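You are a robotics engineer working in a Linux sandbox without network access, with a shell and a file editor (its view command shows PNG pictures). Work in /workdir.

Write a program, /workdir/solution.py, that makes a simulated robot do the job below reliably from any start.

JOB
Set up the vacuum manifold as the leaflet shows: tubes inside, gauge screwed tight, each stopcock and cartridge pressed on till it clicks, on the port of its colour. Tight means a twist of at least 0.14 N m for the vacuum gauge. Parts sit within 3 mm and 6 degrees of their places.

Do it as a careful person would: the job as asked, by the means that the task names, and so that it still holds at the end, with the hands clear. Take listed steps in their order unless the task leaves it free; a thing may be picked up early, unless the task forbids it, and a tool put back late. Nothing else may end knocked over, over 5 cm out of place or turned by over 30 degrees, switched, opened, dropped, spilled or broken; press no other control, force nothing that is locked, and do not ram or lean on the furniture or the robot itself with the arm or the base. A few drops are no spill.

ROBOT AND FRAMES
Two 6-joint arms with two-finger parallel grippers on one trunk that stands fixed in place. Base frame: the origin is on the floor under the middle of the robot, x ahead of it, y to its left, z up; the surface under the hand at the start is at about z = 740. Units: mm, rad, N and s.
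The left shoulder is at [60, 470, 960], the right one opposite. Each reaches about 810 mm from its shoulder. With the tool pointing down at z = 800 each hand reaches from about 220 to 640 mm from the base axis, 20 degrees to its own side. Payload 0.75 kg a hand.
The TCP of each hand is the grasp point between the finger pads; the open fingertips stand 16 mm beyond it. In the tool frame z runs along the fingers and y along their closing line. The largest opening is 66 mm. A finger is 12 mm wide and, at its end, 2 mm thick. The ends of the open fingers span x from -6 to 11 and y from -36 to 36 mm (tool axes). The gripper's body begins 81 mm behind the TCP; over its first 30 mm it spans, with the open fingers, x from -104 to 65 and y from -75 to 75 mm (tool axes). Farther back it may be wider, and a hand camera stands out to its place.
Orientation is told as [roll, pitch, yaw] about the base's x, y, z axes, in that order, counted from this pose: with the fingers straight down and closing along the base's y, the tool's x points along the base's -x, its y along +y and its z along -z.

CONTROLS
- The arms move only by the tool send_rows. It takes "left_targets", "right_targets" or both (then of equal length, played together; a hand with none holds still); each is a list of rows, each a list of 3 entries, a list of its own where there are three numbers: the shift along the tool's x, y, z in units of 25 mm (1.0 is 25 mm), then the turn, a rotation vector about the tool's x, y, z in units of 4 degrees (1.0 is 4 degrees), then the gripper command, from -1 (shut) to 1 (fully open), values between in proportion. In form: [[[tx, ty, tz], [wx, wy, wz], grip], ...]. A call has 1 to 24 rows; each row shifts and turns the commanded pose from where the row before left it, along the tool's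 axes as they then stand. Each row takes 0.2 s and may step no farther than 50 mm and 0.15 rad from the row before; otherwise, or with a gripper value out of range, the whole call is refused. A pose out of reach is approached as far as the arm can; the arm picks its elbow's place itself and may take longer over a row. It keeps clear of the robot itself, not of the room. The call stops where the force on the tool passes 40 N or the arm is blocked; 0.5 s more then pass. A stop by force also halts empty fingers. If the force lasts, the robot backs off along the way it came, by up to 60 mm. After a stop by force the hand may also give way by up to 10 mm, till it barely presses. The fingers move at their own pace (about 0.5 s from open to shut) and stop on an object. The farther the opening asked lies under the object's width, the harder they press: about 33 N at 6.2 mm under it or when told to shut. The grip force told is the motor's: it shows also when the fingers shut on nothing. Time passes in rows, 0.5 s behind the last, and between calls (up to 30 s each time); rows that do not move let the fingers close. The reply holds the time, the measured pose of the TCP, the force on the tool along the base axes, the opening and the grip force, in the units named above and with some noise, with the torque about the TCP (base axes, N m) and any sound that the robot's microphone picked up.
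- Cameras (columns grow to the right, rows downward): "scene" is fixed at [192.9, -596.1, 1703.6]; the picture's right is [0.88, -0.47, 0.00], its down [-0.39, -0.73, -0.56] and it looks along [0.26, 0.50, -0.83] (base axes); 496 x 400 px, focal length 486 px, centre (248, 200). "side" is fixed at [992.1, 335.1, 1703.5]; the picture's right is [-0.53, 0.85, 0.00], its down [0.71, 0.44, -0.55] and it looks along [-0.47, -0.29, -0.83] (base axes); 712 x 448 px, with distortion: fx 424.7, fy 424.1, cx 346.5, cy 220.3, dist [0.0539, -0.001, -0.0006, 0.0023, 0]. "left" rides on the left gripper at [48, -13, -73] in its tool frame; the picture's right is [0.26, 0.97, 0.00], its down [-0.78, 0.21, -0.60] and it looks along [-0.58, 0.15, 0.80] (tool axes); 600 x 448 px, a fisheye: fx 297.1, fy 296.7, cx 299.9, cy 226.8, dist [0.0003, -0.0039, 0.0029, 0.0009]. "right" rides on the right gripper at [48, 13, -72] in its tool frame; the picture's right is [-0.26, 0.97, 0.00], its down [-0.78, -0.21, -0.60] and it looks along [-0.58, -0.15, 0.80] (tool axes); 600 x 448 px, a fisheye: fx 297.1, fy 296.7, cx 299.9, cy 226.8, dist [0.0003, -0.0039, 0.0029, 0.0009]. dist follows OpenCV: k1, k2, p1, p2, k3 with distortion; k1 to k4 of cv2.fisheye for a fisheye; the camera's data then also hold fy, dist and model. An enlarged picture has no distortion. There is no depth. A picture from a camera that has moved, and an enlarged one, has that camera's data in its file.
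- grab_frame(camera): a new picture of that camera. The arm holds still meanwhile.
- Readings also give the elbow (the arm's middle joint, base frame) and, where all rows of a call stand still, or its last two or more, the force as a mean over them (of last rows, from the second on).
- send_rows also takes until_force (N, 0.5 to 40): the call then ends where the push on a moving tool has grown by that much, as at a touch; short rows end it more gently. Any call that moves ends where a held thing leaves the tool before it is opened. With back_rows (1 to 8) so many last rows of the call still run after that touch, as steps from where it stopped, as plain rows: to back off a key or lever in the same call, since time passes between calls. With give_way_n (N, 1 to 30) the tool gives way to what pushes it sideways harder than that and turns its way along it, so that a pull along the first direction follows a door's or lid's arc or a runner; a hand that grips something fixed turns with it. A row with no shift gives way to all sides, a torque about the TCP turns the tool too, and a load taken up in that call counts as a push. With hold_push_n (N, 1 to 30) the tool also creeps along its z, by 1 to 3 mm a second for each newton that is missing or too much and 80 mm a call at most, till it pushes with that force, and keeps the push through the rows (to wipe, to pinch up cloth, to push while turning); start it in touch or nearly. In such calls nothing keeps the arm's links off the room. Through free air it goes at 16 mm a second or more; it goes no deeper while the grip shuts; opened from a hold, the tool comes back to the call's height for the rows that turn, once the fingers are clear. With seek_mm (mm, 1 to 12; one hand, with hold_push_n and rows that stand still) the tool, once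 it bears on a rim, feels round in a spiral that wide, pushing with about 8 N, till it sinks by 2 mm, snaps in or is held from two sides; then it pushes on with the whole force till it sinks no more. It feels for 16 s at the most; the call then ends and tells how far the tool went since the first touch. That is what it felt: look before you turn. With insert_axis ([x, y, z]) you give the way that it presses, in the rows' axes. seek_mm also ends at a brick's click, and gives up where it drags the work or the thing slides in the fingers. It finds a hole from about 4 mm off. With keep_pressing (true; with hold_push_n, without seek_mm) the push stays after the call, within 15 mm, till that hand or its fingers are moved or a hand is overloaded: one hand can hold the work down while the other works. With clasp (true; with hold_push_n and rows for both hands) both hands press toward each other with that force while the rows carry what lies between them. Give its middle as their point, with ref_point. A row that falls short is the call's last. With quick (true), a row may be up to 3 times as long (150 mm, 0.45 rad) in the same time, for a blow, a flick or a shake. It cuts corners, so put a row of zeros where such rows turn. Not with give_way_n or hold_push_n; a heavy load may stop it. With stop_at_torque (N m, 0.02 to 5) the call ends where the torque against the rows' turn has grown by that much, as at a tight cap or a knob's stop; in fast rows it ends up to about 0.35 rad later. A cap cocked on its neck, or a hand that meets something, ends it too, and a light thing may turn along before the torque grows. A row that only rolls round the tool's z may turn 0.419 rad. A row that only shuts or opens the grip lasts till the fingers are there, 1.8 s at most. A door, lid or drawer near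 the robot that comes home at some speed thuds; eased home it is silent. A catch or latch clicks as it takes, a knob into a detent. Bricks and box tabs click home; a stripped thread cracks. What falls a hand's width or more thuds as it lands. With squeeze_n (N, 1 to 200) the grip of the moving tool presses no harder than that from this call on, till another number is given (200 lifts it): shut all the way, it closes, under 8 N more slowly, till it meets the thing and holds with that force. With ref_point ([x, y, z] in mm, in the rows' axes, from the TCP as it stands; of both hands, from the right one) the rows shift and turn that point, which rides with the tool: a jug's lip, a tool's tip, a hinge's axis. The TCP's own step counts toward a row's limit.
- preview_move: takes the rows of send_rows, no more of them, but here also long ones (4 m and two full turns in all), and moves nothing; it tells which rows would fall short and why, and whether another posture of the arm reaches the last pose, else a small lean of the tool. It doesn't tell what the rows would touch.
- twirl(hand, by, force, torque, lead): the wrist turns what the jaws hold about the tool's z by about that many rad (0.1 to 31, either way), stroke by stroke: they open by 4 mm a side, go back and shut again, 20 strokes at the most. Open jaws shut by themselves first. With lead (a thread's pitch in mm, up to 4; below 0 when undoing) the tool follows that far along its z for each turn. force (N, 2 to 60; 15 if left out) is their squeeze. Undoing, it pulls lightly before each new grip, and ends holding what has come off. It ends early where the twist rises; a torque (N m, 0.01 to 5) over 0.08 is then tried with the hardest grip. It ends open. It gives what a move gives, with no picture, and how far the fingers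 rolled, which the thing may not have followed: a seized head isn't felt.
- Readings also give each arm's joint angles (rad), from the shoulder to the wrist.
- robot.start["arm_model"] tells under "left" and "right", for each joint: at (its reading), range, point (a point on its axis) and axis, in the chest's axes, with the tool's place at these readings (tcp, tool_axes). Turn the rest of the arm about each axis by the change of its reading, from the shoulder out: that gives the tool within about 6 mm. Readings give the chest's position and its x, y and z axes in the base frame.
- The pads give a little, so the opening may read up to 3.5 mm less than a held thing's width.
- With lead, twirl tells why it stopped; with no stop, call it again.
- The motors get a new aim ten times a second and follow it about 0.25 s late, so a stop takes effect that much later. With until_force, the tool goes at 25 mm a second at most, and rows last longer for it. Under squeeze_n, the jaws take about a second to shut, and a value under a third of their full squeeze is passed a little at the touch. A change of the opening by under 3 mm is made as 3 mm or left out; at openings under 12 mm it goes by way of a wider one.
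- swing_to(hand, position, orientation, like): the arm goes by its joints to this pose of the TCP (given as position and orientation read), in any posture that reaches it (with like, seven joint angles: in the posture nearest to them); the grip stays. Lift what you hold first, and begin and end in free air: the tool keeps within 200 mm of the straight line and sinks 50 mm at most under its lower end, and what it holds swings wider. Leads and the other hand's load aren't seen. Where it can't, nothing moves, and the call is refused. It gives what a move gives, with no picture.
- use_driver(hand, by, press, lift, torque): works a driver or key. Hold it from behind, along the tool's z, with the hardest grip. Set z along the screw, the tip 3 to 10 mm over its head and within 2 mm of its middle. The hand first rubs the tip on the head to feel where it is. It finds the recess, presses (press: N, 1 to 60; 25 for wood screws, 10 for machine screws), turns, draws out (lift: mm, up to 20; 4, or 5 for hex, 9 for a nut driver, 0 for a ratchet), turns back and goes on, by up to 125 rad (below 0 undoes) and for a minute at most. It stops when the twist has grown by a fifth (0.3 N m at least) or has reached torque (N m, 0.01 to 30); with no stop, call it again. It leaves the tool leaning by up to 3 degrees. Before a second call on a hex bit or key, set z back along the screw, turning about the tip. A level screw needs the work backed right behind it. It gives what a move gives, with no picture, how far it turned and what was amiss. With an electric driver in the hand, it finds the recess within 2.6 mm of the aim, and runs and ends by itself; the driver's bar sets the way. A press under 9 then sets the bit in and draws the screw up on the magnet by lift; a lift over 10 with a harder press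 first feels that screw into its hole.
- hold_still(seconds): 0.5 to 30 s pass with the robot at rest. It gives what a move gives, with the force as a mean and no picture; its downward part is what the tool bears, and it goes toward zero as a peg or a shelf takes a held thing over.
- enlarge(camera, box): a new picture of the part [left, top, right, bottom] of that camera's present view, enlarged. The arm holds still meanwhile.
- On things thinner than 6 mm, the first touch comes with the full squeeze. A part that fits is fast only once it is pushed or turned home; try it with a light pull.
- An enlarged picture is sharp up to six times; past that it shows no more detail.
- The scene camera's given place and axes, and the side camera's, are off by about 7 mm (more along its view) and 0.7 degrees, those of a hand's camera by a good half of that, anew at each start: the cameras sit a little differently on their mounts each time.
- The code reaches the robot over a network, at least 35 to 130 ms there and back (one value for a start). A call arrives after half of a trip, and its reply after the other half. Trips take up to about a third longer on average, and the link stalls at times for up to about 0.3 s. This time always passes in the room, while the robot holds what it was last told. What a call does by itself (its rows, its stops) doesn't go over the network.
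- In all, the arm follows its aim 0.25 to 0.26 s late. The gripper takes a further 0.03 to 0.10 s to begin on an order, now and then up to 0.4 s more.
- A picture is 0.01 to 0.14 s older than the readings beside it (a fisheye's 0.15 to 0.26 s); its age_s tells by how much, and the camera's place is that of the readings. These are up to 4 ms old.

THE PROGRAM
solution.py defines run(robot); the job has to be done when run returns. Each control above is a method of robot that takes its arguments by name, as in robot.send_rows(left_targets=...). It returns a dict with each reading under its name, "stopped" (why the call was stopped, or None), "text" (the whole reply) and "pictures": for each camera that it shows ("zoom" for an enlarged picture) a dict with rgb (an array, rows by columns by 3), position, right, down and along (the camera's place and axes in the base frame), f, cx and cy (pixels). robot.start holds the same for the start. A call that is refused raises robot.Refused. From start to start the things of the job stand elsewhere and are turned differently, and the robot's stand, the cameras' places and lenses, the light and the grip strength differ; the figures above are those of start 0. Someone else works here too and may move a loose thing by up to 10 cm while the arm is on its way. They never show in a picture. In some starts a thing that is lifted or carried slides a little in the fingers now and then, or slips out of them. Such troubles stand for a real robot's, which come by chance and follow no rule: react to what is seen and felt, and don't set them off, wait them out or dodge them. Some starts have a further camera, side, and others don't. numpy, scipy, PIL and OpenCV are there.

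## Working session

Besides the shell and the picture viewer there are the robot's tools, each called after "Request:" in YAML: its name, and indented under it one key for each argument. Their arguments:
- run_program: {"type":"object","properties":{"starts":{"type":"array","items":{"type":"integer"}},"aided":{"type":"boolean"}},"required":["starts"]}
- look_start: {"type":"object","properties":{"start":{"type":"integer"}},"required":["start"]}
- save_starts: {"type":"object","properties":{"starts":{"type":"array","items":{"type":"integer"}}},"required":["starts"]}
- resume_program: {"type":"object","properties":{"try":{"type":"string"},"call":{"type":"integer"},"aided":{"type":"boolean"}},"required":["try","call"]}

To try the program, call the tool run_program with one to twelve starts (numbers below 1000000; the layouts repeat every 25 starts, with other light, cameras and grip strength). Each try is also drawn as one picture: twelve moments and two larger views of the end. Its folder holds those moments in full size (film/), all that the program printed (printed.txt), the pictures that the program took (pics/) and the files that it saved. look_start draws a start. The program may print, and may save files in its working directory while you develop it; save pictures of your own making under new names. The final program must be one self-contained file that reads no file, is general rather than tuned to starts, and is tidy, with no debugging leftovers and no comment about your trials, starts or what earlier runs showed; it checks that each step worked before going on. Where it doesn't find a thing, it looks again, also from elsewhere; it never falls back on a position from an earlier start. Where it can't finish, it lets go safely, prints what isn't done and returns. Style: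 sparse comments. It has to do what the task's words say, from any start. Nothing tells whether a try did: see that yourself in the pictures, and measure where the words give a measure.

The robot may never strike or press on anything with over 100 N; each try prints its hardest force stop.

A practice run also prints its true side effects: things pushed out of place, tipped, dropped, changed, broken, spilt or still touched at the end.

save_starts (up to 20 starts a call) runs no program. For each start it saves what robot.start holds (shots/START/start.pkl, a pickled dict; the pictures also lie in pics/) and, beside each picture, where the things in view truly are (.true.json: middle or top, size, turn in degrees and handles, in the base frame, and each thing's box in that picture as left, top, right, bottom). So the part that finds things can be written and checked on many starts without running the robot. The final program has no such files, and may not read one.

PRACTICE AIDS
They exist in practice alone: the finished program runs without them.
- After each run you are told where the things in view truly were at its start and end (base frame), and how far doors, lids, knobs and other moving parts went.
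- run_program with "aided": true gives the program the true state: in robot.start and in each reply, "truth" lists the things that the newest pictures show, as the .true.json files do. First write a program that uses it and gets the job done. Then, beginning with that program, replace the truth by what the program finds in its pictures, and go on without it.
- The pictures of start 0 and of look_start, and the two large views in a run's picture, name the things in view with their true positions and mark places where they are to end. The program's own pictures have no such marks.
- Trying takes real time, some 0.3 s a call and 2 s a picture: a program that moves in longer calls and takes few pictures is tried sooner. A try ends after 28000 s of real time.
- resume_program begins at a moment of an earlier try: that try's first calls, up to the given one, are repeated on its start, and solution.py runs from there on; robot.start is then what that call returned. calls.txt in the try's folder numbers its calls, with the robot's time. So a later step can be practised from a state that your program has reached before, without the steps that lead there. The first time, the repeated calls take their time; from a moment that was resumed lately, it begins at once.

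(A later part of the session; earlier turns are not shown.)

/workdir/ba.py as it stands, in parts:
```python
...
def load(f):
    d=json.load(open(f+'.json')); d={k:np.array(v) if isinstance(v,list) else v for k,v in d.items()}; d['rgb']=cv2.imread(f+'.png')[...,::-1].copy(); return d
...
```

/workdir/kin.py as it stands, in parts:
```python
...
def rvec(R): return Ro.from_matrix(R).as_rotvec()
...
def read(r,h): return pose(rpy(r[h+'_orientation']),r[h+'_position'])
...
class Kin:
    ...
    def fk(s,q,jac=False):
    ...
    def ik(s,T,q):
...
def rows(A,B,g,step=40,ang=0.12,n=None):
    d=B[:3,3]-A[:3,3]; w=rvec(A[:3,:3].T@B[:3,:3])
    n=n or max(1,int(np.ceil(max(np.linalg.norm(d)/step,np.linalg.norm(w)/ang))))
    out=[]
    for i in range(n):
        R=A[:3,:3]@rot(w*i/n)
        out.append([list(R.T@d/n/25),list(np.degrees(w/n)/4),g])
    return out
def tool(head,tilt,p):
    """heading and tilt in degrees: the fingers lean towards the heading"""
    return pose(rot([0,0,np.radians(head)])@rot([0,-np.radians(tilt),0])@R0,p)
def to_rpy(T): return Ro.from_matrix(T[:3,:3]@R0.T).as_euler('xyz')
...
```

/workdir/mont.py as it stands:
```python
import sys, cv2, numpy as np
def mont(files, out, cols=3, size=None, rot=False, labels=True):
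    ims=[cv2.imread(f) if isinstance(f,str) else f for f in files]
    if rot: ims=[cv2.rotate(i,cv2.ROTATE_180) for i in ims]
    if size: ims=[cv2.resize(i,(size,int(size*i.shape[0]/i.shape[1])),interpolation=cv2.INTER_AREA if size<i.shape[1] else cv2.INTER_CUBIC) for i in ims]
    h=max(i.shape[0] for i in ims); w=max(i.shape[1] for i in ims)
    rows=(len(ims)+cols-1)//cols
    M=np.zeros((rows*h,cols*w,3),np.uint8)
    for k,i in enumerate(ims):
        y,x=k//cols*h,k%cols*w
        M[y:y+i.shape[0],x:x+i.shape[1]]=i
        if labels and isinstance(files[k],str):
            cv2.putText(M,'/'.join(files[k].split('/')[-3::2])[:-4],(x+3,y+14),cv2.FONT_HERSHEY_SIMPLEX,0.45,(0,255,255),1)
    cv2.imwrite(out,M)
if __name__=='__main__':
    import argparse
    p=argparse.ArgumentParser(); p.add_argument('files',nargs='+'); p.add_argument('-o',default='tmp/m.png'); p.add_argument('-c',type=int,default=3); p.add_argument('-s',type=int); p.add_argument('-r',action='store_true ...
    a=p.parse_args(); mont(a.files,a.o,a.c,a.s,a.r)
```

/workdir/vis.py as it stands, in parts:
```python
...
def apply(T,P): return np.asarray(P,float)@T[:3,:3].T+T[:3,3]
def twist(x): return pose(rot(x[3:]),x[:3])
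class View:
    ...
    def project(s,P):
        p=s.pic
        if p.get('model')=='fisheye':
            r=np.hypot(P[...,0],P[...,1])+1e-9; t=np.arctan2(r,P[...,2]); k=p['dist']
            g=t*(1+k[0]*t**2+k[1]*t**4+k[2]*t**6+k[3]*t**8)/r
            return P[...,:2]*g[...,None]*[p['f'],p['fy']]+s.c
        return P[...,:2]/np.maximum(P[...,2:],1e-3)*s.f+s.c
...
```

View /workdir/tmp/a.png

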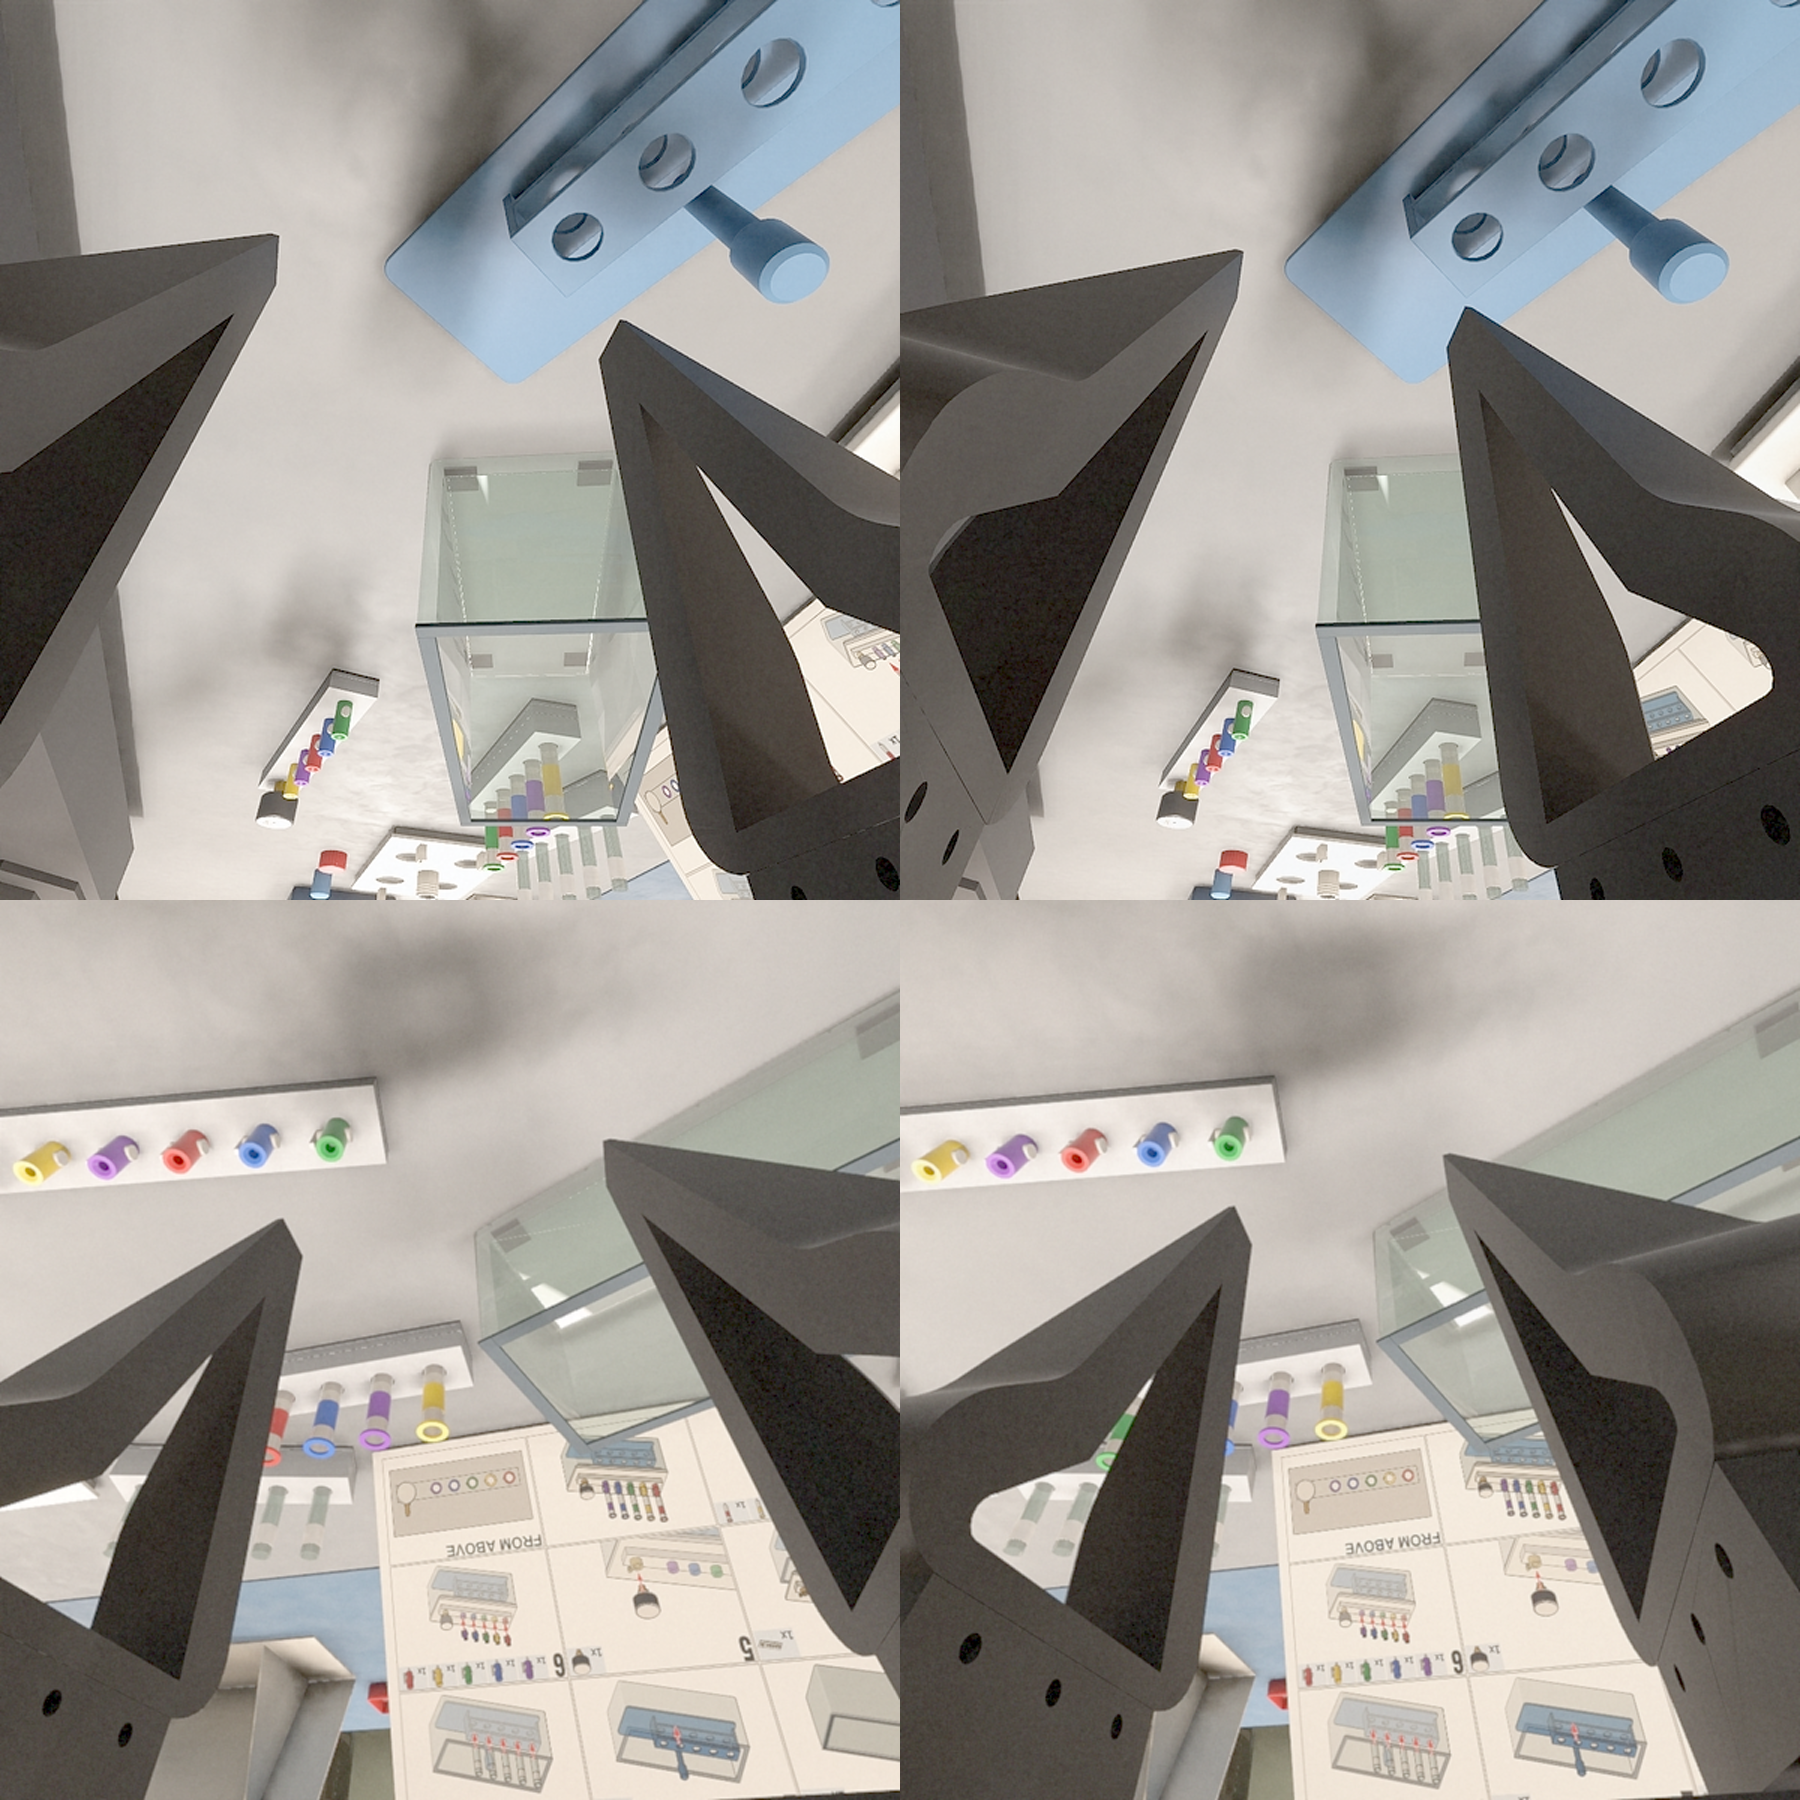

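View /workdir/tmp/b.png

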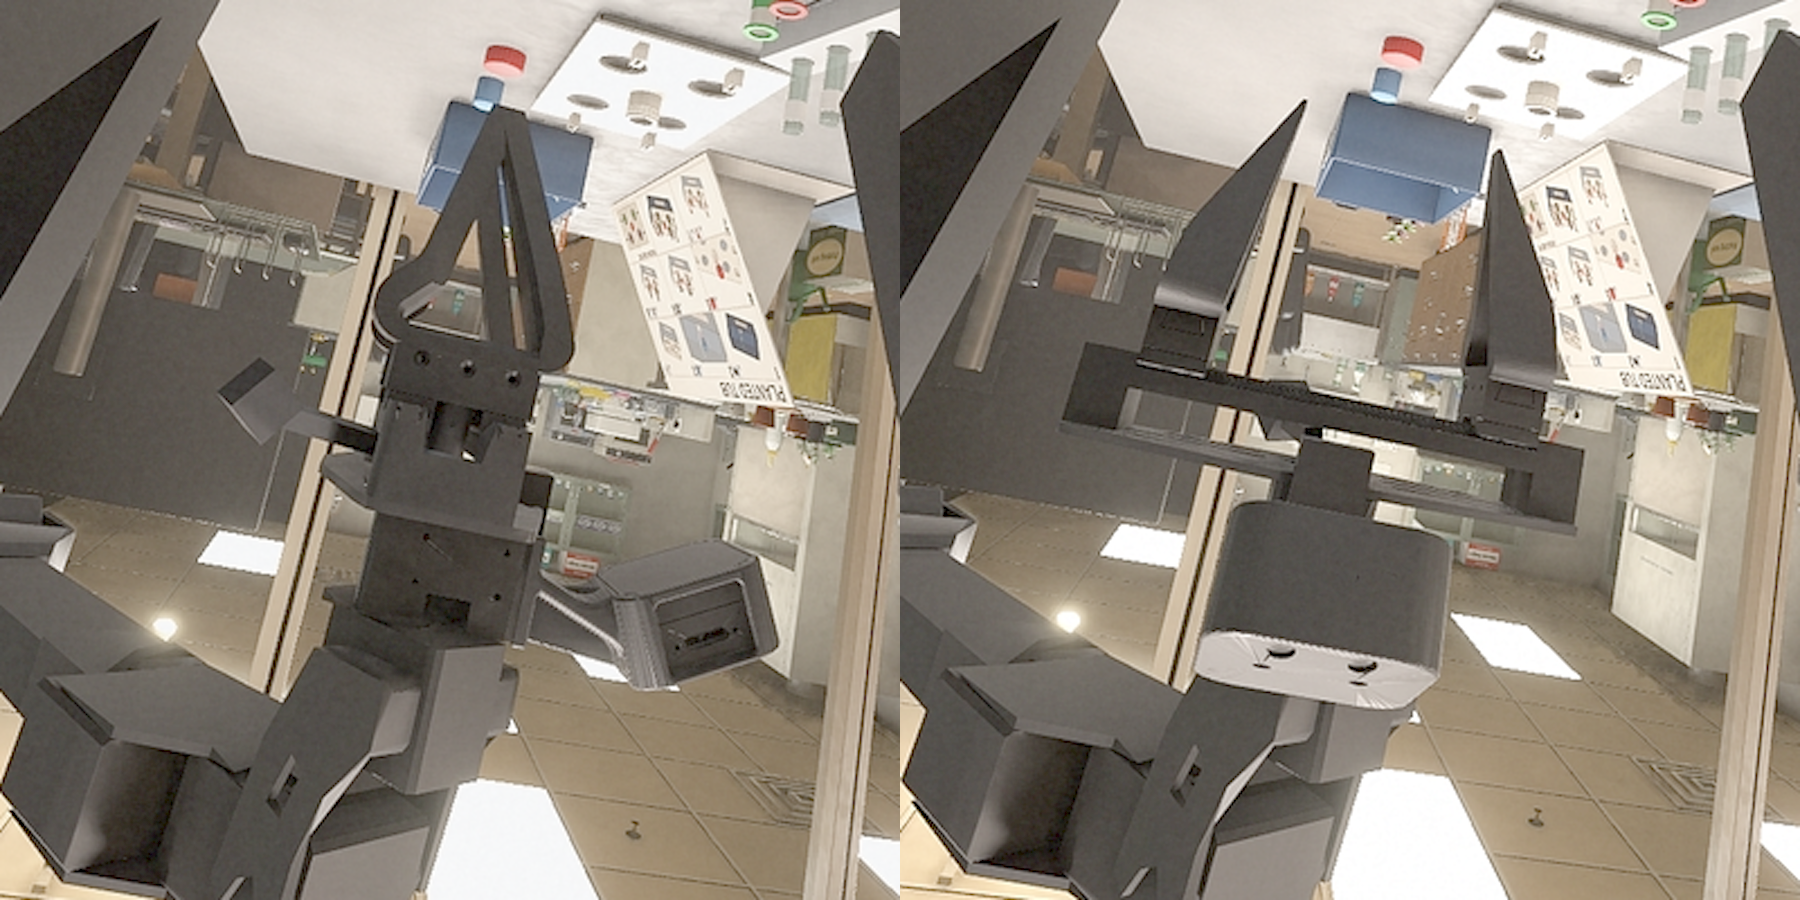

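```bash
cd /workdir; cat > t.py <<'EOF'
from ba import *
from scipy.optimize import least_squares
s,log=pickle.load(open('runs/007_start0/log.pkl','rb'))
# hand-marked corners (900 px scale): [gap66 A, gap66 B, gap43 A, gap43 B]
L={'tip+':[(279,236),(621,320),(343,251),(565,307)],'tip-':[(276,284),(599,360),(337,297),(547,349)],'apex':[(233,314),(639,403),(307,330),(579,391)],
   'hole-':[None,(736,831),(104,774),(645,823)],'knee':[(15,470),(829,608),(157,496),(726,591)]}
Rr={'tip+':[(283,319),(604,241),(334,306),(544,255)],'tip-':[(302,355),(608,287),(351,344),(549,298)],'apex':[(264,399),(642,316),(321,386),(575,331)],
   'hole-':[(181,779),(855,712),(262,770),(742,722)],'knee':[(100,580),(820,453),(182,563),(690,470)]}
for h,D,ids in (('left',L,(0,2)),('right',Rr,(1,3))):
    vs=[View(log[i][2]) for i in ids]; C=inv(read(log[ids[0]][1],h))@vs[0].T
    C[:3,3]=[48.8,-12.6,-71.6] if h=='left' else [48.1,12.5,-74]
    for k,uv in D.items():
        def res(p):
            o=[]
            for (vi,sg,gap),u in zip(((0,-1,66),(0,1,66),(1,-1,43),(1,1,43)),uv):
                if u is None: continue
                P=np.array([p[0],p[1]+sg*(gap/2+p[3]),p[2]])
                o+=list(vs[vi].project(apply(inv(C),P))-((np.array(u)+.5)/1.5-.5))
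            return o
        r=least_squares(res,[0,0,0,0]); print(h,k,r.x,np.abs(r.fun).max().round(2))
s,obs,Ws=pickle.load(open('tmp/obs.pkl','rb'))
for h in ('left','right'):
    K=Kin(s,h); O=[o for o in obs if o[0]==h]
    Cs=[inv(read(o[4],h))@o[3] for o in O]
    for mode in ('pic','const'):
        def res(x):
            out=[]
            for (hh,k,X,Tc,r),C in zip(O,Cs):
                T=read(r,h); q=K.ik(T,np.array(r[h+'_joint angles'])[J])
                Tt=K.fk(q+x[6:12])@twist(x[:6])@(C if mode=='pic' else Cs[0])
                o=x[12+3*(k%3):15+3*(k%3)]; W=Ws[k]@twist(np.r_[o[0],o[1],0,0,0,o[2]])
                M=W@inv(X); e=np.r_[M[:3,3]-Tt[:3,3],np.degrees(rvec(M[:3,:3]@Tt[:3,:3].T))]
                out+=list(e*[1,1,1,4,4,4])
            return np.r_[out,x[:3]/10,x[3:12]/0.1,x[12:]/np.tile([.4,.4,.006],3)]
        x=least_squares(res,np.zeros(21),x_scale=np.r_[[1]*3,[.01]*9,[1,1,.01]*3]).x
        print(h,mode,np.sqrt(np.mean(res(x)[:6*len(O)].reshape(-1,6)**2,0)),x[:3])
EOF
python3 t.py
```

```text
left tip+ [ 6.52  0.28 17.02 -0.  ] 0.81
left tip- [-3.63  0.43 17.63  0.12] 1.39
left apex [-0.17  0.19 -0.13  2.05] 0.91
left hole- [-18.1   -0.61 -54.57   6.82] 1.77
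left knee [  8.35  -0.04 -41.94   6.12] 2.26
right tip+ [ 2.63 -2.27 21.09  0.34] 0.41
right tip- [-6.16 -2.15 19.47 -0.24] 0.84
right apex [-4.01 -2.44  3.08  2.18] 0.45
right hole- [-23.22  -1.97 -50.73   7.48] 0.69
right knee [  4.74  -2.29 -38.81   6.51] 3.25
left pic [0.82 0.7  0.56 0.38 0.53 0.26] [ 2.06 -0.89 -0.25]
left const [0.72 0.61 0.52 0.46 0.52 0.29] [ 2.64 -1.69 -0.39]
right pic [0.62 0.36 0.44 0.38 0.77 0.36] [ 5.58  2.21 -6.23]
right const [0.53 0.33 0.55 0.35 0.78 0.33] [ 4.71  2.45 -5.9 ]
```

```bash
cd /workdir; cat > solution.py <<'EOF'
import numpy as np, sys, pickle
sys.path.insert(0,'/workdir')
from kin import *
def run(robot):
    log=[]; rng=np.random.default_rng(int(robot.start['left_position'][0]*10))
    H=('left','right'); K={h:Kin(robot.start,h) for h in H}; C={}; Q={}
    def go(Qs,tag,n=1):
        out={}
        for h in Qs:
            out[h]=[]
            for q in Qs[h]:
                T=K[h].fk(q); out[h]+=rows(C[h],T,1,n=n); C[h]=T; Q[h]=q
            out[h]+=[[[0,0,0],[0,0,0],1]]*3
        r=robot.send_rows(**{h+'_targets':out[h] for h in out})
        log.append((tag,dict(Q),r))
        if r['stopped']: print(r['stopped'])
    for k in range(7):
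        for h,sg in (('left',-1),('right',1)):
            b=rng.uniform(0,35); tilt=rng.uniform(0,30); d=rng.uniform(380,520)+200*np.sin(np.radians(tilt))*.7
            T=tool(sg*(b+rng.uniform(-20,50)),tilt,[60+min(d,520)*np.cos(np.radians(b)),-sg*(470-min(d,520)*np.sin(np.radians(b))),rng.uniform(900,950)])
            if h=='right' and k%2: T=tool(rng.uniform(60,110),tilt,[60+d*np.cos(1.0),-470+d*np.sin(1.0),rng.uniform(930,970)])
            q=K[h].ik(T,np.array(robot.start[h+'_joint angles'])[J])
            r=robot.swing_to(hand=h,position=list(T[:3,3]),orientation=list(to_rpy(T)),like=list(np.insert(q,2,0)))
            C[h]=T; Q[h]=q
        base=dict(Q); go({h:[base[h]] for h in H},'base')
        for j in range(6):
            sg=rng.choice([-1,1],6) if j%2==0 else -sg
            go({h:[base[h]-sg*np.array([.02,.04,.035,.025,.025,.025]),base[h]+sg*np.array([.012,.025,.02,.015,.015,.015])] for h in H},('dir',sg),n=3)
        amp=np.array([.008,.032,.02,.012,.012,.012])
        go({h:[base[h]+amp*(-1)**i*(1-i/10) for i in range(11)] for h in H},'dither',n=1)
        r=robot.hold_still(seconds=2); log.append(('hold',dict(Q),r))
    s=dict(robot.start); s.pop('pictures')
    pickle.dump((s,log),open('log.pkl','wb'))
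EOF
```

```text
(no output)
```

Request:
run_program:
  starts: [1,2]

```text
start 1: the program crashed; ended at 70 s after 32 calls; force stops 0; side effects: none; picture: runs/008_start1/film.png
truly, at the start (base frame, mm): manifold tank middle [452.0, 61.0, 793.0], turned -76.0 degrees; tube carrier middle [382.0, 381.0, 786.0], turned -72.0 degrees; manifold lid middle [626.0, 384.0, 763.0], turned -88.0 degrees; collection tube middle [651.0, -254.0, 787.0], turned -80.0 degrees; collection tube middle [658.0, -294.0, 787.0], turned -80.0 degrees; collection tube middle [664.0, -333.0, 787.0], turned -80.0 degrees; collection tube middle [671.0, -372.0, 787.0], turned -80.0 degrees; collection tube middle [678.0, -412.0, 787.0], turned -80.0 degrees; red stopcock middle [339.0, -247.0, 764.0], turned -73.0 degrees; red cartridge middle [578.0, -275.0, 782.0], turned -86.0 degrees; yellow stopcock middle [363.0, -323.0, 764.0], turned -73.0 degrees; yellow cartridge middle [569.0, -155.0, 782.0], turned -86.0 degrees; green stopcock middle [315.0, -171.0, 764.0], turned -73.0 degrees; green cartridge middle [581.0, -315.0, 782.0], turned -86.0 degrees; blue stopcock middle [327.0, -209.0, 764.0], turned -73.0 degrees; blue cartridge middle [575.0, -235.0, 782.0], turned -86.0 degrees
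truly, at the end (base frame, mm): manifold tank middle [452.0, 61.0, 793.0], turned -76.0 degrees; tube carrier middle [382.0, 381.0, 786.0], turned -72.0 degrees; manifold lid middle [626.0, 384.0, 763.0], turned -88.0 degrees; collection tube middle [651.0, -254.0, 787.0], turned -80.0 degrees; collection tube middle [658.0, -294.0, 787.0], turned -80.0 degrees; collection tube middle [664.0, -333.0, 787.0], turned -80.0 degrees; collection tube middle [671.0, -372.0, 787.0], turned -80.0 degrees; collection tube middle [678.0, -412.0, 787.0], turned -80.0 degrees; red stopcock middle [339.0, -247.0, 764.0], turned -73.0 degrees; red cartridge middle [578.0, -275.0, 782.0], turned -86.0 degrees; yellow stopcock middle [363.0, -323.0, 764.0], turned -73.0 degrees; yellow cartridge middle [569.0, -155.0, 782.0], turned -86.0 degrees; green stopcock middle [315.0, -171.0, 764.0], turned -73.0 degrees; green cartridge middle [581.0, -315.0, 782.0], turned -86.0 degrees; blue stopcock middle [327.0, -209.0, 764.0], turned -73.0 degrees; blue cartridge middle [575.0, -235.0, 782.0], turned -86.0 degrees
Traceback (most recent call last):
  File "solution.py", line 30, in run
    go({h:[base[h]+amp*(-1)**i*(1-i/10) for i in range(11)] for h in H},'dither',n=1)
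    ~~^^^^^^^^^^^^^^^^^^^^^^^^^^^^^^^^^^^^^^^^^^^^^^^^^^^^^^^^^^^^^^^^^^^^^^^^^^^^^^^
  File "solution.py", line 14, in go
    r=robot.send_rows(**{h+'_targets':out[h] for h in out})
Refused: row 1 steps farther than a row can; nothing moved

start 2: the program crashed; ended at 68 s after 32 calls; force stops 0; side effects: none; picture: runs/008_start2/film.png
truly, at the start (base frame, mm): manifold tank middle [473.0, 26.0, 793.0], turned -81.0 degrees; tube carrier middle [389.0, 352.0, 786.0], turned -68.0 degrees; manifold lid middle [635.0, 360.0, 763.0], turned -90.0 degrees; collection tube middle [690.0, -227.0, 787.0], turned -101.0 degrees; collection tube middle [682.0, -266.0, 787.0], turned -101.0 degrees; collection tube middle [674.0, -306.0, 787.0], turned -101.0 degrees; collection tube middle [666.0, -345.0, 787.0], turned -101.0 degrees; collection tube middle [658.0, -384.0, 787.0], turned -101.0 degrees; red stopcock middle [396.0, -243.0, 764.0], turned -79.0 degrees; red cartridge middle [575.0, -374.0, 782.0], turned -85.0 degrees; yellow stopcock middle [411.0, -321.0, 764.0], turned -79.0 degrees; yellow cartridge middle [566.0, -255.0, 782.0], turned -85.0 degrees; green stopcock middle [381.0, -164.0, 764.0], turned -79.0 degrees; green cartridge middle [579.0, -414.0, 782.0], turned -85.0 degrees; blue stopcock middle [388.0, -204.0, 764.0], turned -79.0 degrees; blue cartridge middle [572.0, -334.0, 782.0], turned -85.0 degrees
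truly, at the end (base frame, mm): manifold tank middle [473.0, 26.0, 793.0], turned -81.0 degrees; tube carrier middle [389.0, 352.0, 786.0], turned -68.0 degrees; manifold lid middle [635.0, 360.0, 763.0], turned -90.0 degrees; collection tube middle [690.0, -227.0, 787.0], turned -101.0 degrees; collection tube middle [682.0, -266.0, 787.0], turned -101.0 degrees; collection tube middle [674.0, -306.0, 787.0], turned -101.0 degrees; collection tube middle [666.0, -345.0, 787.0], turned -101.0 degrees; collection tube middle [658.0, -384.0, 787.0], turned -101.0 degrees; red stopcock middle [396.0, -243.0, 764.0], turned -79.0 degrees; red cartridge middle [575.0, -374.0, 782.0], turned -85.0 degrees; yellow stopcock middle [411.0, -321.0, 764.0], turned -79.0 degrees; yellow cartridge middle [566.0, -255.0, 782.0], turned -85.0 degrees; green stopcock middle [381.0, -164.0, 764.0], turned -79.0 degrees; green cartridge middle [579.0, -414.0, 782.0], turned -85.0 degrees; blue stopcock middle [388.0, -204.0, 764.0], turned -79.0 degrees; blue cartridge middle [572.0, -334.0, 782.0], turned -85.0 degrees
Traceback (most recent call last):
  File "solution.py", line 30, in run
    go({h:[base[h]+amp*(-1)**i*(1-i/10) for i in range(11)] for h in H},'dither',n=1)
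    ~~^^^^^^^^^^^^^^^^^^^^^^^^^^^^^^^^^^^^^^^^^^^^^^^^^^^^^^^^^^^^^^^^^^^^^^^^^^^^^^^
  File "solution.py", line 14, in go
    r=robot.send_rows(**{h+'_targets':out[h] for h in out})
Refused: row 1 steps farther than a row can; nothing moved
```

```bash
cd /workdir; cat > t.py <<'EOF'
import pickle,sys
from kin import *
np.set_printoptions(precision=1,suppress=True,linewidth=200)
for run in ('008_start1','008_start2'):
  s,log=pickle.load(open(f'runs/{run}/log.pkl','rb'))
  for h in ('left','right'):
    K=Kin(s,h); E=[];TA=[];SG=[];G=[];tags=[]
    for tag,Q,r in log:
        q=np.array(r[h+'_joint angles'])[J]
        T=read(r,h); F,Jm=K.fk(q,True); w=T[:3,3]-T[:3,2]*199.7
        qm=q; e=Q[h]-qm
        f=np.array(r.get(h+'_mean force')); m=np.array(r[h+'_wrist_torque'])
        Jw=Jm[:3]+np.cross(Jm[3:].T,w-F[:3,3]).T
        tau=-(Jw.T@f/1000+Jm[3:].T@m)
        E.append(e*1000);TA.append(tau);tags.append(tag)
        G.append(np.c_[Jw[2],Jm[2]-Jw[2]]/500)
        if run=='008_start1' and h=='right' and len(E)<28: print(tag,'e',e*1000,'tau',tau*10,f, Q[h].round(2) if tag=='base' else '')
    E=np.array(E);TA=np.array(TA);G=np.array(G); d=np.array([isinstance(t,tuple) for t in tags]); SG=np.array([t[1] for t in tags if isinstance(t,tuple)])
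    print(run,h)
    for i in range(6):
        A=np.c_[SG[:,i],G[d,i],np.ones(d.sum())]; x=np.linalg.lstsq(A,E[d,i],rcond=1e-3)[0]
        B=np.c_[TA[:,i],G[:,i],np.ones(len(E))]; y=np.linalg.lstsq(B,E[:,i],rcond=1e-3)[0]
        di=np.array([t=='dither' for t in tags])
        print('  ',i,'fric,grav',x,'res',np.std(A@x-E[d,i]).round(1),' 1000/kp',y,'res',np.std(B@y-E[:,i]).round(1),'dither',(E[di,i]-np.c_[G[di,i],np.ones(di.sum())]@x[1:]))
EOF
python3 t.py
```

```text
Traceback (most recent call last):
  File "/workdir/t.py", line 5, in <module>
    s,log=pickle.load(open(f'runs/{run}/log.pkl','rb'))
                      ~~~~^^^^^^^^^^^^^^^^^^^^^^^^^^^^
FileNotFoundError: [Errno 2] No such file or directory: 'runs/008_start1/log.pkl'
```

```bash
cd /workdir && ls && cat kin.py && cat vis.py
```

```text
__pycache__
ba.py
kin.py
models.py
mont.py
pics
runs
shots
solution.py
start0
t.py
t2.py
tmp
vis.py
import numpy as np
from scipy.spatial.transform import Rotation as Ro
R0=np.diag([-1.,1.,-1.])
def rot(v): return Ro.from_rotvec(v).as_matrix()
def rvec(R): return Ro.from_matrix(R).as_rotvec()
def pose(R,p):
    T=np.eye(4); T[:3,:3]=R; T[:3,3]=p; return T
def inv(T):
    return pose(T[:3,:3].T,-T[:3,:3].T@T[:3,3])
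def rpy(o): return Ro.from_euler('xyz',o).as_matrix()@R0
def read(r,h): return pose(rpy(r[h+'_orientation']),r[h+'_position'])
J=[0,1,3,4,5,6]
class Kin:
    def __init__(s,start,h):
        m=start['arm_model'][h]
        s.at=np.array(m['at'])[J]; s.pt=np.array(m['point'])[J]+[0,0,960]; ax=np.array(m['axis'])[J]; s.ax=ax/np.linalg.norm(ax,axis=1)[:,None]
        s.T0=pose(Ro.from_matrix(np.array(m['tool_axes']).T).as_matrix(),np.array(m['tcp'])+[0,0,960])
    def fk(s,q,jac=False):
        T=np.eye(4); A=[];P=[]
        for i in range(6):
            A.append(T[:3,:3]@s.ax[i]); P.append(T[:3,:3]@s.pt[i]+T[:3,3])
            R=rot(s.ax[i]*(q[i]-s.at[i])); T=T@pose(R,s.pt[i]-R@s.pt[i])
        T=T@s.T0
        if not jac: return T
        A=np.array(A);P=np.array(P)
        return T,np.vstack([np.cross(A,T[:3,3]-P).T,A.T])
    def ik(s,T,q):
        q=np.array(q,float)
        for _ in range(30):
            F,Jm=s.fk(q,True)
            e=np.r_[T[:3,3]-F[:3,3],rvec(T[:3,:3]@F[:3,:3].T)]
            d=np.linalg.solve(Jm,e); m=np.abs(d).max()
            q+=d*min(1,0.3/max(m,1e-9))
            if m<1e-7: break
        return q
def rows(A,B,g,step=40,ang=0.12,n=None):
    d=B[:3,3]-A[:3,3]; w=rvec(A[:3,:3].T@B[:3,:3])
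    n=n or max(1,int(np.ceil(max(np.linalg.norm(d)/step,np.linalg.norm(w)/ang))))
    out=[]
    for i in range(n):
        R=A[:3,:3]@rot(w*i/n)
        out.append([list(R.T@d/n/25),list(np.degrees(w/n)/4),g])
    return out
def tool(head,tilt,p):
    """heading and tilt in degrees: the fingers lean towards the heading"""
    return pose(rot([0,0,np.radians(head)])@rot([0,-np.radians(tilt),0])@R0,p)
def to_rpy(T): return Ro.from_matrix(T[:3,:3]@R0.T).as_euler('xyz')
def fish(pic,P):
    d=np.asarray(P,float)-pic['position']
    x,y,z=d@pic['right'],d@pic['down'],d@pic['along']
    r=np.hypot(x,y); th=np.arctan2(r,z); k=pic['dist']
    td=th*(1+k[0]*th**2+k[1]*th**4+k[2]*th**6+k[3]*th**8)
    return np.stack([pic['cx']+pic['f']*x*td/r,pic['cy']+pic['fy']*y*td/r],-1)
import numpy as np, cv2
from kin import *
def unit(v): return v/np.linalg.norm(v,axis=-1,keepdims=True)
def apply(T,P): return np.asarray(P,float)@T[:3,:3].T+T[:3,3]
def twist(x): return pose(rot(x[3:]),x[:3])
class View:
    def __init__(s,pic):
        s.pic=pic
        s.T=pose(Ro.from_matrix(np.c_[pic['right'],pic['down'],pic['along']]).as_matrix(),pic['position'])
        s.rgb=pic['rgb'].astype(np.float32)
        s.h,s.w=s.rgb.shape[:2]
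        s.f=pic['f']; s.c=np.array([pic['cx'],pic['cy']])-0.5
        s.img=cv2.GaussianBlur(np.sqrt(s.rgb*255),(0,0),0.7)
        s.mask=np.zeros((s.h,s.w),bool)
    def project(s,P):
        p=s.pic
        if p.get('model')=='fisheye':
            r=np.hypot(P[...,0],P[...,1])+1e-9; t=np.arctan2(r,P[...,2]); k=p['dist']
            g=t*(1+k[0]*t**2+k[1]*t**4+k[2]*t**6+k[3]*t**8)/r
            return P[...,:2]*g[...,None]*[p['f'],p['fy']]+s.c
        return P[...,:2]/np.maximum(P[...,2:],1e-3)*s.f+s.c
    def sample(s,uv,img=None):
        uv=uv.astype(np.float32)
        return cv2.remap(s.img if img is None else img,uv[...,0],uv[...,1],cv2.INTER_LINEAR,borderMode=cv2.BORDER_REPLICATE)
    def inside(s,uv,m=3):
        ok=(uv[:,0]>m)&(uv[:,0]<s.w-1-m)&(uv[:,1]>m)&(uv[:,1]<s.h-1-m)
        i=uv[ok].round().astype(int); ok[ok]=~s.mask[i[:,1],i[:,0]]
        return ok
class Shape:
    def __init__(s):
        s.P=[];s.D=[];s.tag=[];s.boxes=[];s.cyls=[];s.sil=[]
    def add(s,P,D,tag):
        s.P.append(P);s.D.append(D);s.tag+= [tag]*len(P); return s
    def line(s,a,b,n,tag=''):
        a,b=np.array(a,float),np.array(b,float); t=(np.arange(n)+.5)[:,None]/n
        return s.add(a+(b-a)*t,np.tile(unit(b-a),(n,1)),tag)
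    def ring(s,x,y,z,r,n=24,tag=''):
        a=(np.arange(n)+.5)*2*np.pi/n; c,d=np.cos(a),np.sin(a)
        return s.add(np.c_[x+r*c,y+r*d,z+0*a],np.c_[-d,c,0*a],tag)
    def rect(s,x0,x1,y0,y1,z,n=(30,14),m=0,tag=''):
        s.line((x0+m,y0,z),(x1-m,y0,z),n[0],tag);s.line((x1,y0+m,z),(x1,y1-m,z),n[1],tag)
        s.line((x1-m,y1,z),(x0+m,y1,z),n[0],tag);return s.line((x0,y1-m,z),(x0,y0+m,z),n[1],tag)
    def posts(s,x0,x1,y0,y1,z0,z1,n=4,tag=''):
        for x in (x0,x1):
            for y in (y0,y1): s.line((x,y,z0),(x,y,z1),n,tag)
    def box(s,*b): s.boxes.append(b)
    def cyl(s,x,y,z0,z1,r,n=6,solid=True,tag=''):
        if solid: s.cyls.append((x,y,z0,z1,r))
        if n: s.sil.append((x,y,z0,z1,r,n,tag))
    def edges(s,eye):
        P=list(s.P);D=list(s.D);tag=list(s.tag)
        for x,y,z0,z1,r,n,tg in s.sil:
            d=eye[:2]-(x,y); L=np.hypot(*d); a0=np.arctan2(d[1],d[0]); da=np.arccos(min(r/L,1))
            for sg in (1,-1):
                a=a0+sg*da; z=z0+(z1-z0)*(np.arange(n)+.5)/n
                P.append(np.c_[0*z+x+r*np.cos(a),0*z+y+r*np.sin(a),z]); D.append(np.tile([0,0,sg],(n,1))); tag+=[tg]*n
        return np.vstack(P),np.vstack(D),np.array(tag)
    def hidden(s,P,eye,e=0.25):
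        d=eye-P; d=np.where(np.abs(d)<1e-9,1e-9,d); out=np.zeros(len(P),bool)
        for x0,x1,y0,y1,z0,z1 in s.boxes:
            a=(np.array([x0,y0,z0])+e-P)/d; b=(np.array([x1,y1,z1])-e-P)/d
            out|=np.maximum(np.minimum(a,b).max(1),0)<np.minimum(np.maximum(a,b).min(1),1)
        for x,y,z0,z1,r in s.cyls:
            o=P[:,:2]-(x,y); A=(d[:,:2]**2).sum(1); B=(o*d[:,:2]).sum(1); disc=B*B-A*((o*o).sum(1)-(r-e)**2)
            q=np.sqrt(np.maximum(disc,0)); a=(z0+e-P[:,2])/d[:,2]; b=(z1-e-P[:,2])/d[:,2]
            out|=(disc>0)&(np.maximum(np.maximum((-B-q)/A,np.minimum(a,b)),0)<np.minimum(np.minimum((-B+q)/A,np.maximum(a,b)),1))
        return out
def visible(v,S,X):
    eye=inv(X)[:3,3]; P,D,tag=S.edges(eye)
    Pc=apply(X,P); uv=v.project(Pc)
    ok=(Pc[:,2]>5)&v.inside(uv)&~S.hidden(P,eye)
    t=unit(v.project(apply(X,P+D*0.05))-uv+1e-12)
    return P,uv,np.c_[t[:,1],-t[:,0]],ok,tag
def measure(v,uv,n,L,floor=2.0):
    k=np.arange(-L-1,L+2.)
    t=np.c_[-n[:,1],n[:,0]]
    pr=sum(v.sample(uv[:,None]+k[None,:,None]*n[:,None]+o*t[:,None]) for o in (-1.5,0,1.5))/3
    g=np.linalg.norm(pr[:,2:]-pr[:,:-2],axis=-1)/2
    k=k[1:-1]
    pk=(g[:,1:-1]>=g[:,:-2])&(g[:,1:-1]>g[:,2:])&(g[:,1:-1]>floor)
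    sc=np.where(pk,np.sqrt(g[:,1:-1])*np.exp(-(k[1:-1]/L)**2),0)
    i=sc.argmax(1)+1; r=np.arange(len(uv))
    a,b,c=g[r,i-1],g[r,i],g[r,i+1]
    off=k[i]+0.5*(a-c)/np.minimum(a-2*b+c,-1e-6)
    return off,np.where(sc.max(1)>0,b,0)
def fit(v,S,X,sig=(20,0.1),Ls=(16,12,8,8,5,5,3,3)):
    X0=X.copy(); W=np.diag([1/sig[0]**2]*3+[1/sig[1]**2]*3)
    for L in Ls:
        P,uv,n,ok,tag=visible(v,S,X); P,uv,n=P[ok],uv[ok],n[ok]
        off,g=measure(v,uv,n,L); tg=uv+off[:,None]*n
        for _ in range(3):
            base=v.project(apply(X,P)); r=((tg-base)*n).sum(1)
            Jm=np.stack([((v.project(apply(X@twist(e*1e-4),P))-base)*n).sum(1)/1e-4 for e in np.eye(6)],1)
            c=max(L/4,0.6); w=(g>0)/(1+(r/c)**2)**2/c**2
            E=inv(X0)@X; x=np.r_[E[:3,3],rvec(E[:3,:3])]
            X=X@twist(np.linalg.solve(Jm.T@(w[:,None]*Jm)+W,Jm.T@(w*r)-W@x))
    return X,np.mean((g>0)&(np.abs(r)<1))
def shift_search(v,S,X,R=70,step=3):
    gx=cv2.Sobel(v.img,-1,1,0)/8; gy=cv2.Sobel(v.img,-1,0,1)/8
    maps=[]
    for a in np.arange(8)*np.pi/8:
        g=np.linalg.norm(gx*np.cos(a)+gy*np.sin(a),axis=-1)-np.linalg.norm(-gx*np.sin(a)+gy*np.cos(a),axis=-1)
        m=cv2.GaussianBlur(cv2.dilate(np.clip(g/6,0,1),np.ones((5,5))),(0,0),2.5); maps.append(m-cv2.blur(m,(41,41)))
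    maps=np.pad(np.array(maps),((0,0),(R+2,R+2),(R+2,R+2)))
    res=[]
    ax=unit(X[:3,3])
    for roll in np.radians([-6,-4,-2,0,2,4,6]):
      for sc in (0.94,0.97,1,1.03,1.06):
        Y=pose(rot(ax*roll),[0,0,0])@X; Y[:3,3]*=sc
        P,uv,n,ok,tag=visible(v,S,Y); uv=uv[ok].round().astype(int)+R+2; b=np.round(np.arctan2(n[ok,1],n[ok,0])/np.pi*8).astype(int)%8
        acc=0
        for (x,y),k in zip(uv,b): acc=acc+maps[k,y-R:y+R+1:step,x-R:x+R+1:step]
        j,i=np.unravel_index(acc.argmax(),acc.shape); d=np.array([i,j])*step-R
        c=np.r_[(uv.mean(0)-R-2-v.c)/v.f,1]; a,b=unit(c),unit(c+np.r_[d/v.f,0])
        res.append((acc.max(),pose(rot(np.cross(a,b)),[0,0,0])@Y))
    res.sort(key=lambda t:-t[0])
    return max((fit(v,S,Y) for _,Y in res[:6]),key=lambda t:t[1])
def draw(v,S,X,im=None,k=1):
    if im is None: im=cv2.resize(v.rgb[...,::-1].astype(np.uint8),None,fx=k,fy=k,interpolation=cv2.INTER_CUBIC)
    P,uv,n,ok,tag=visible(v,S,X); uv,n=uv[ok],n[ok]
    if not len(uv): return im
    off,g=measure(v,uv,n,3)
    for p,o,gg in zip(uv,off,g):
        cv2.circle(im,tuple((((p+.5)*k-.5)*16).astype(int)),20,(0,255,0) if gg>0 and abs(o)<1 else (0,0,255),-1,cv2.LINE_AA,4)
    return im
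```

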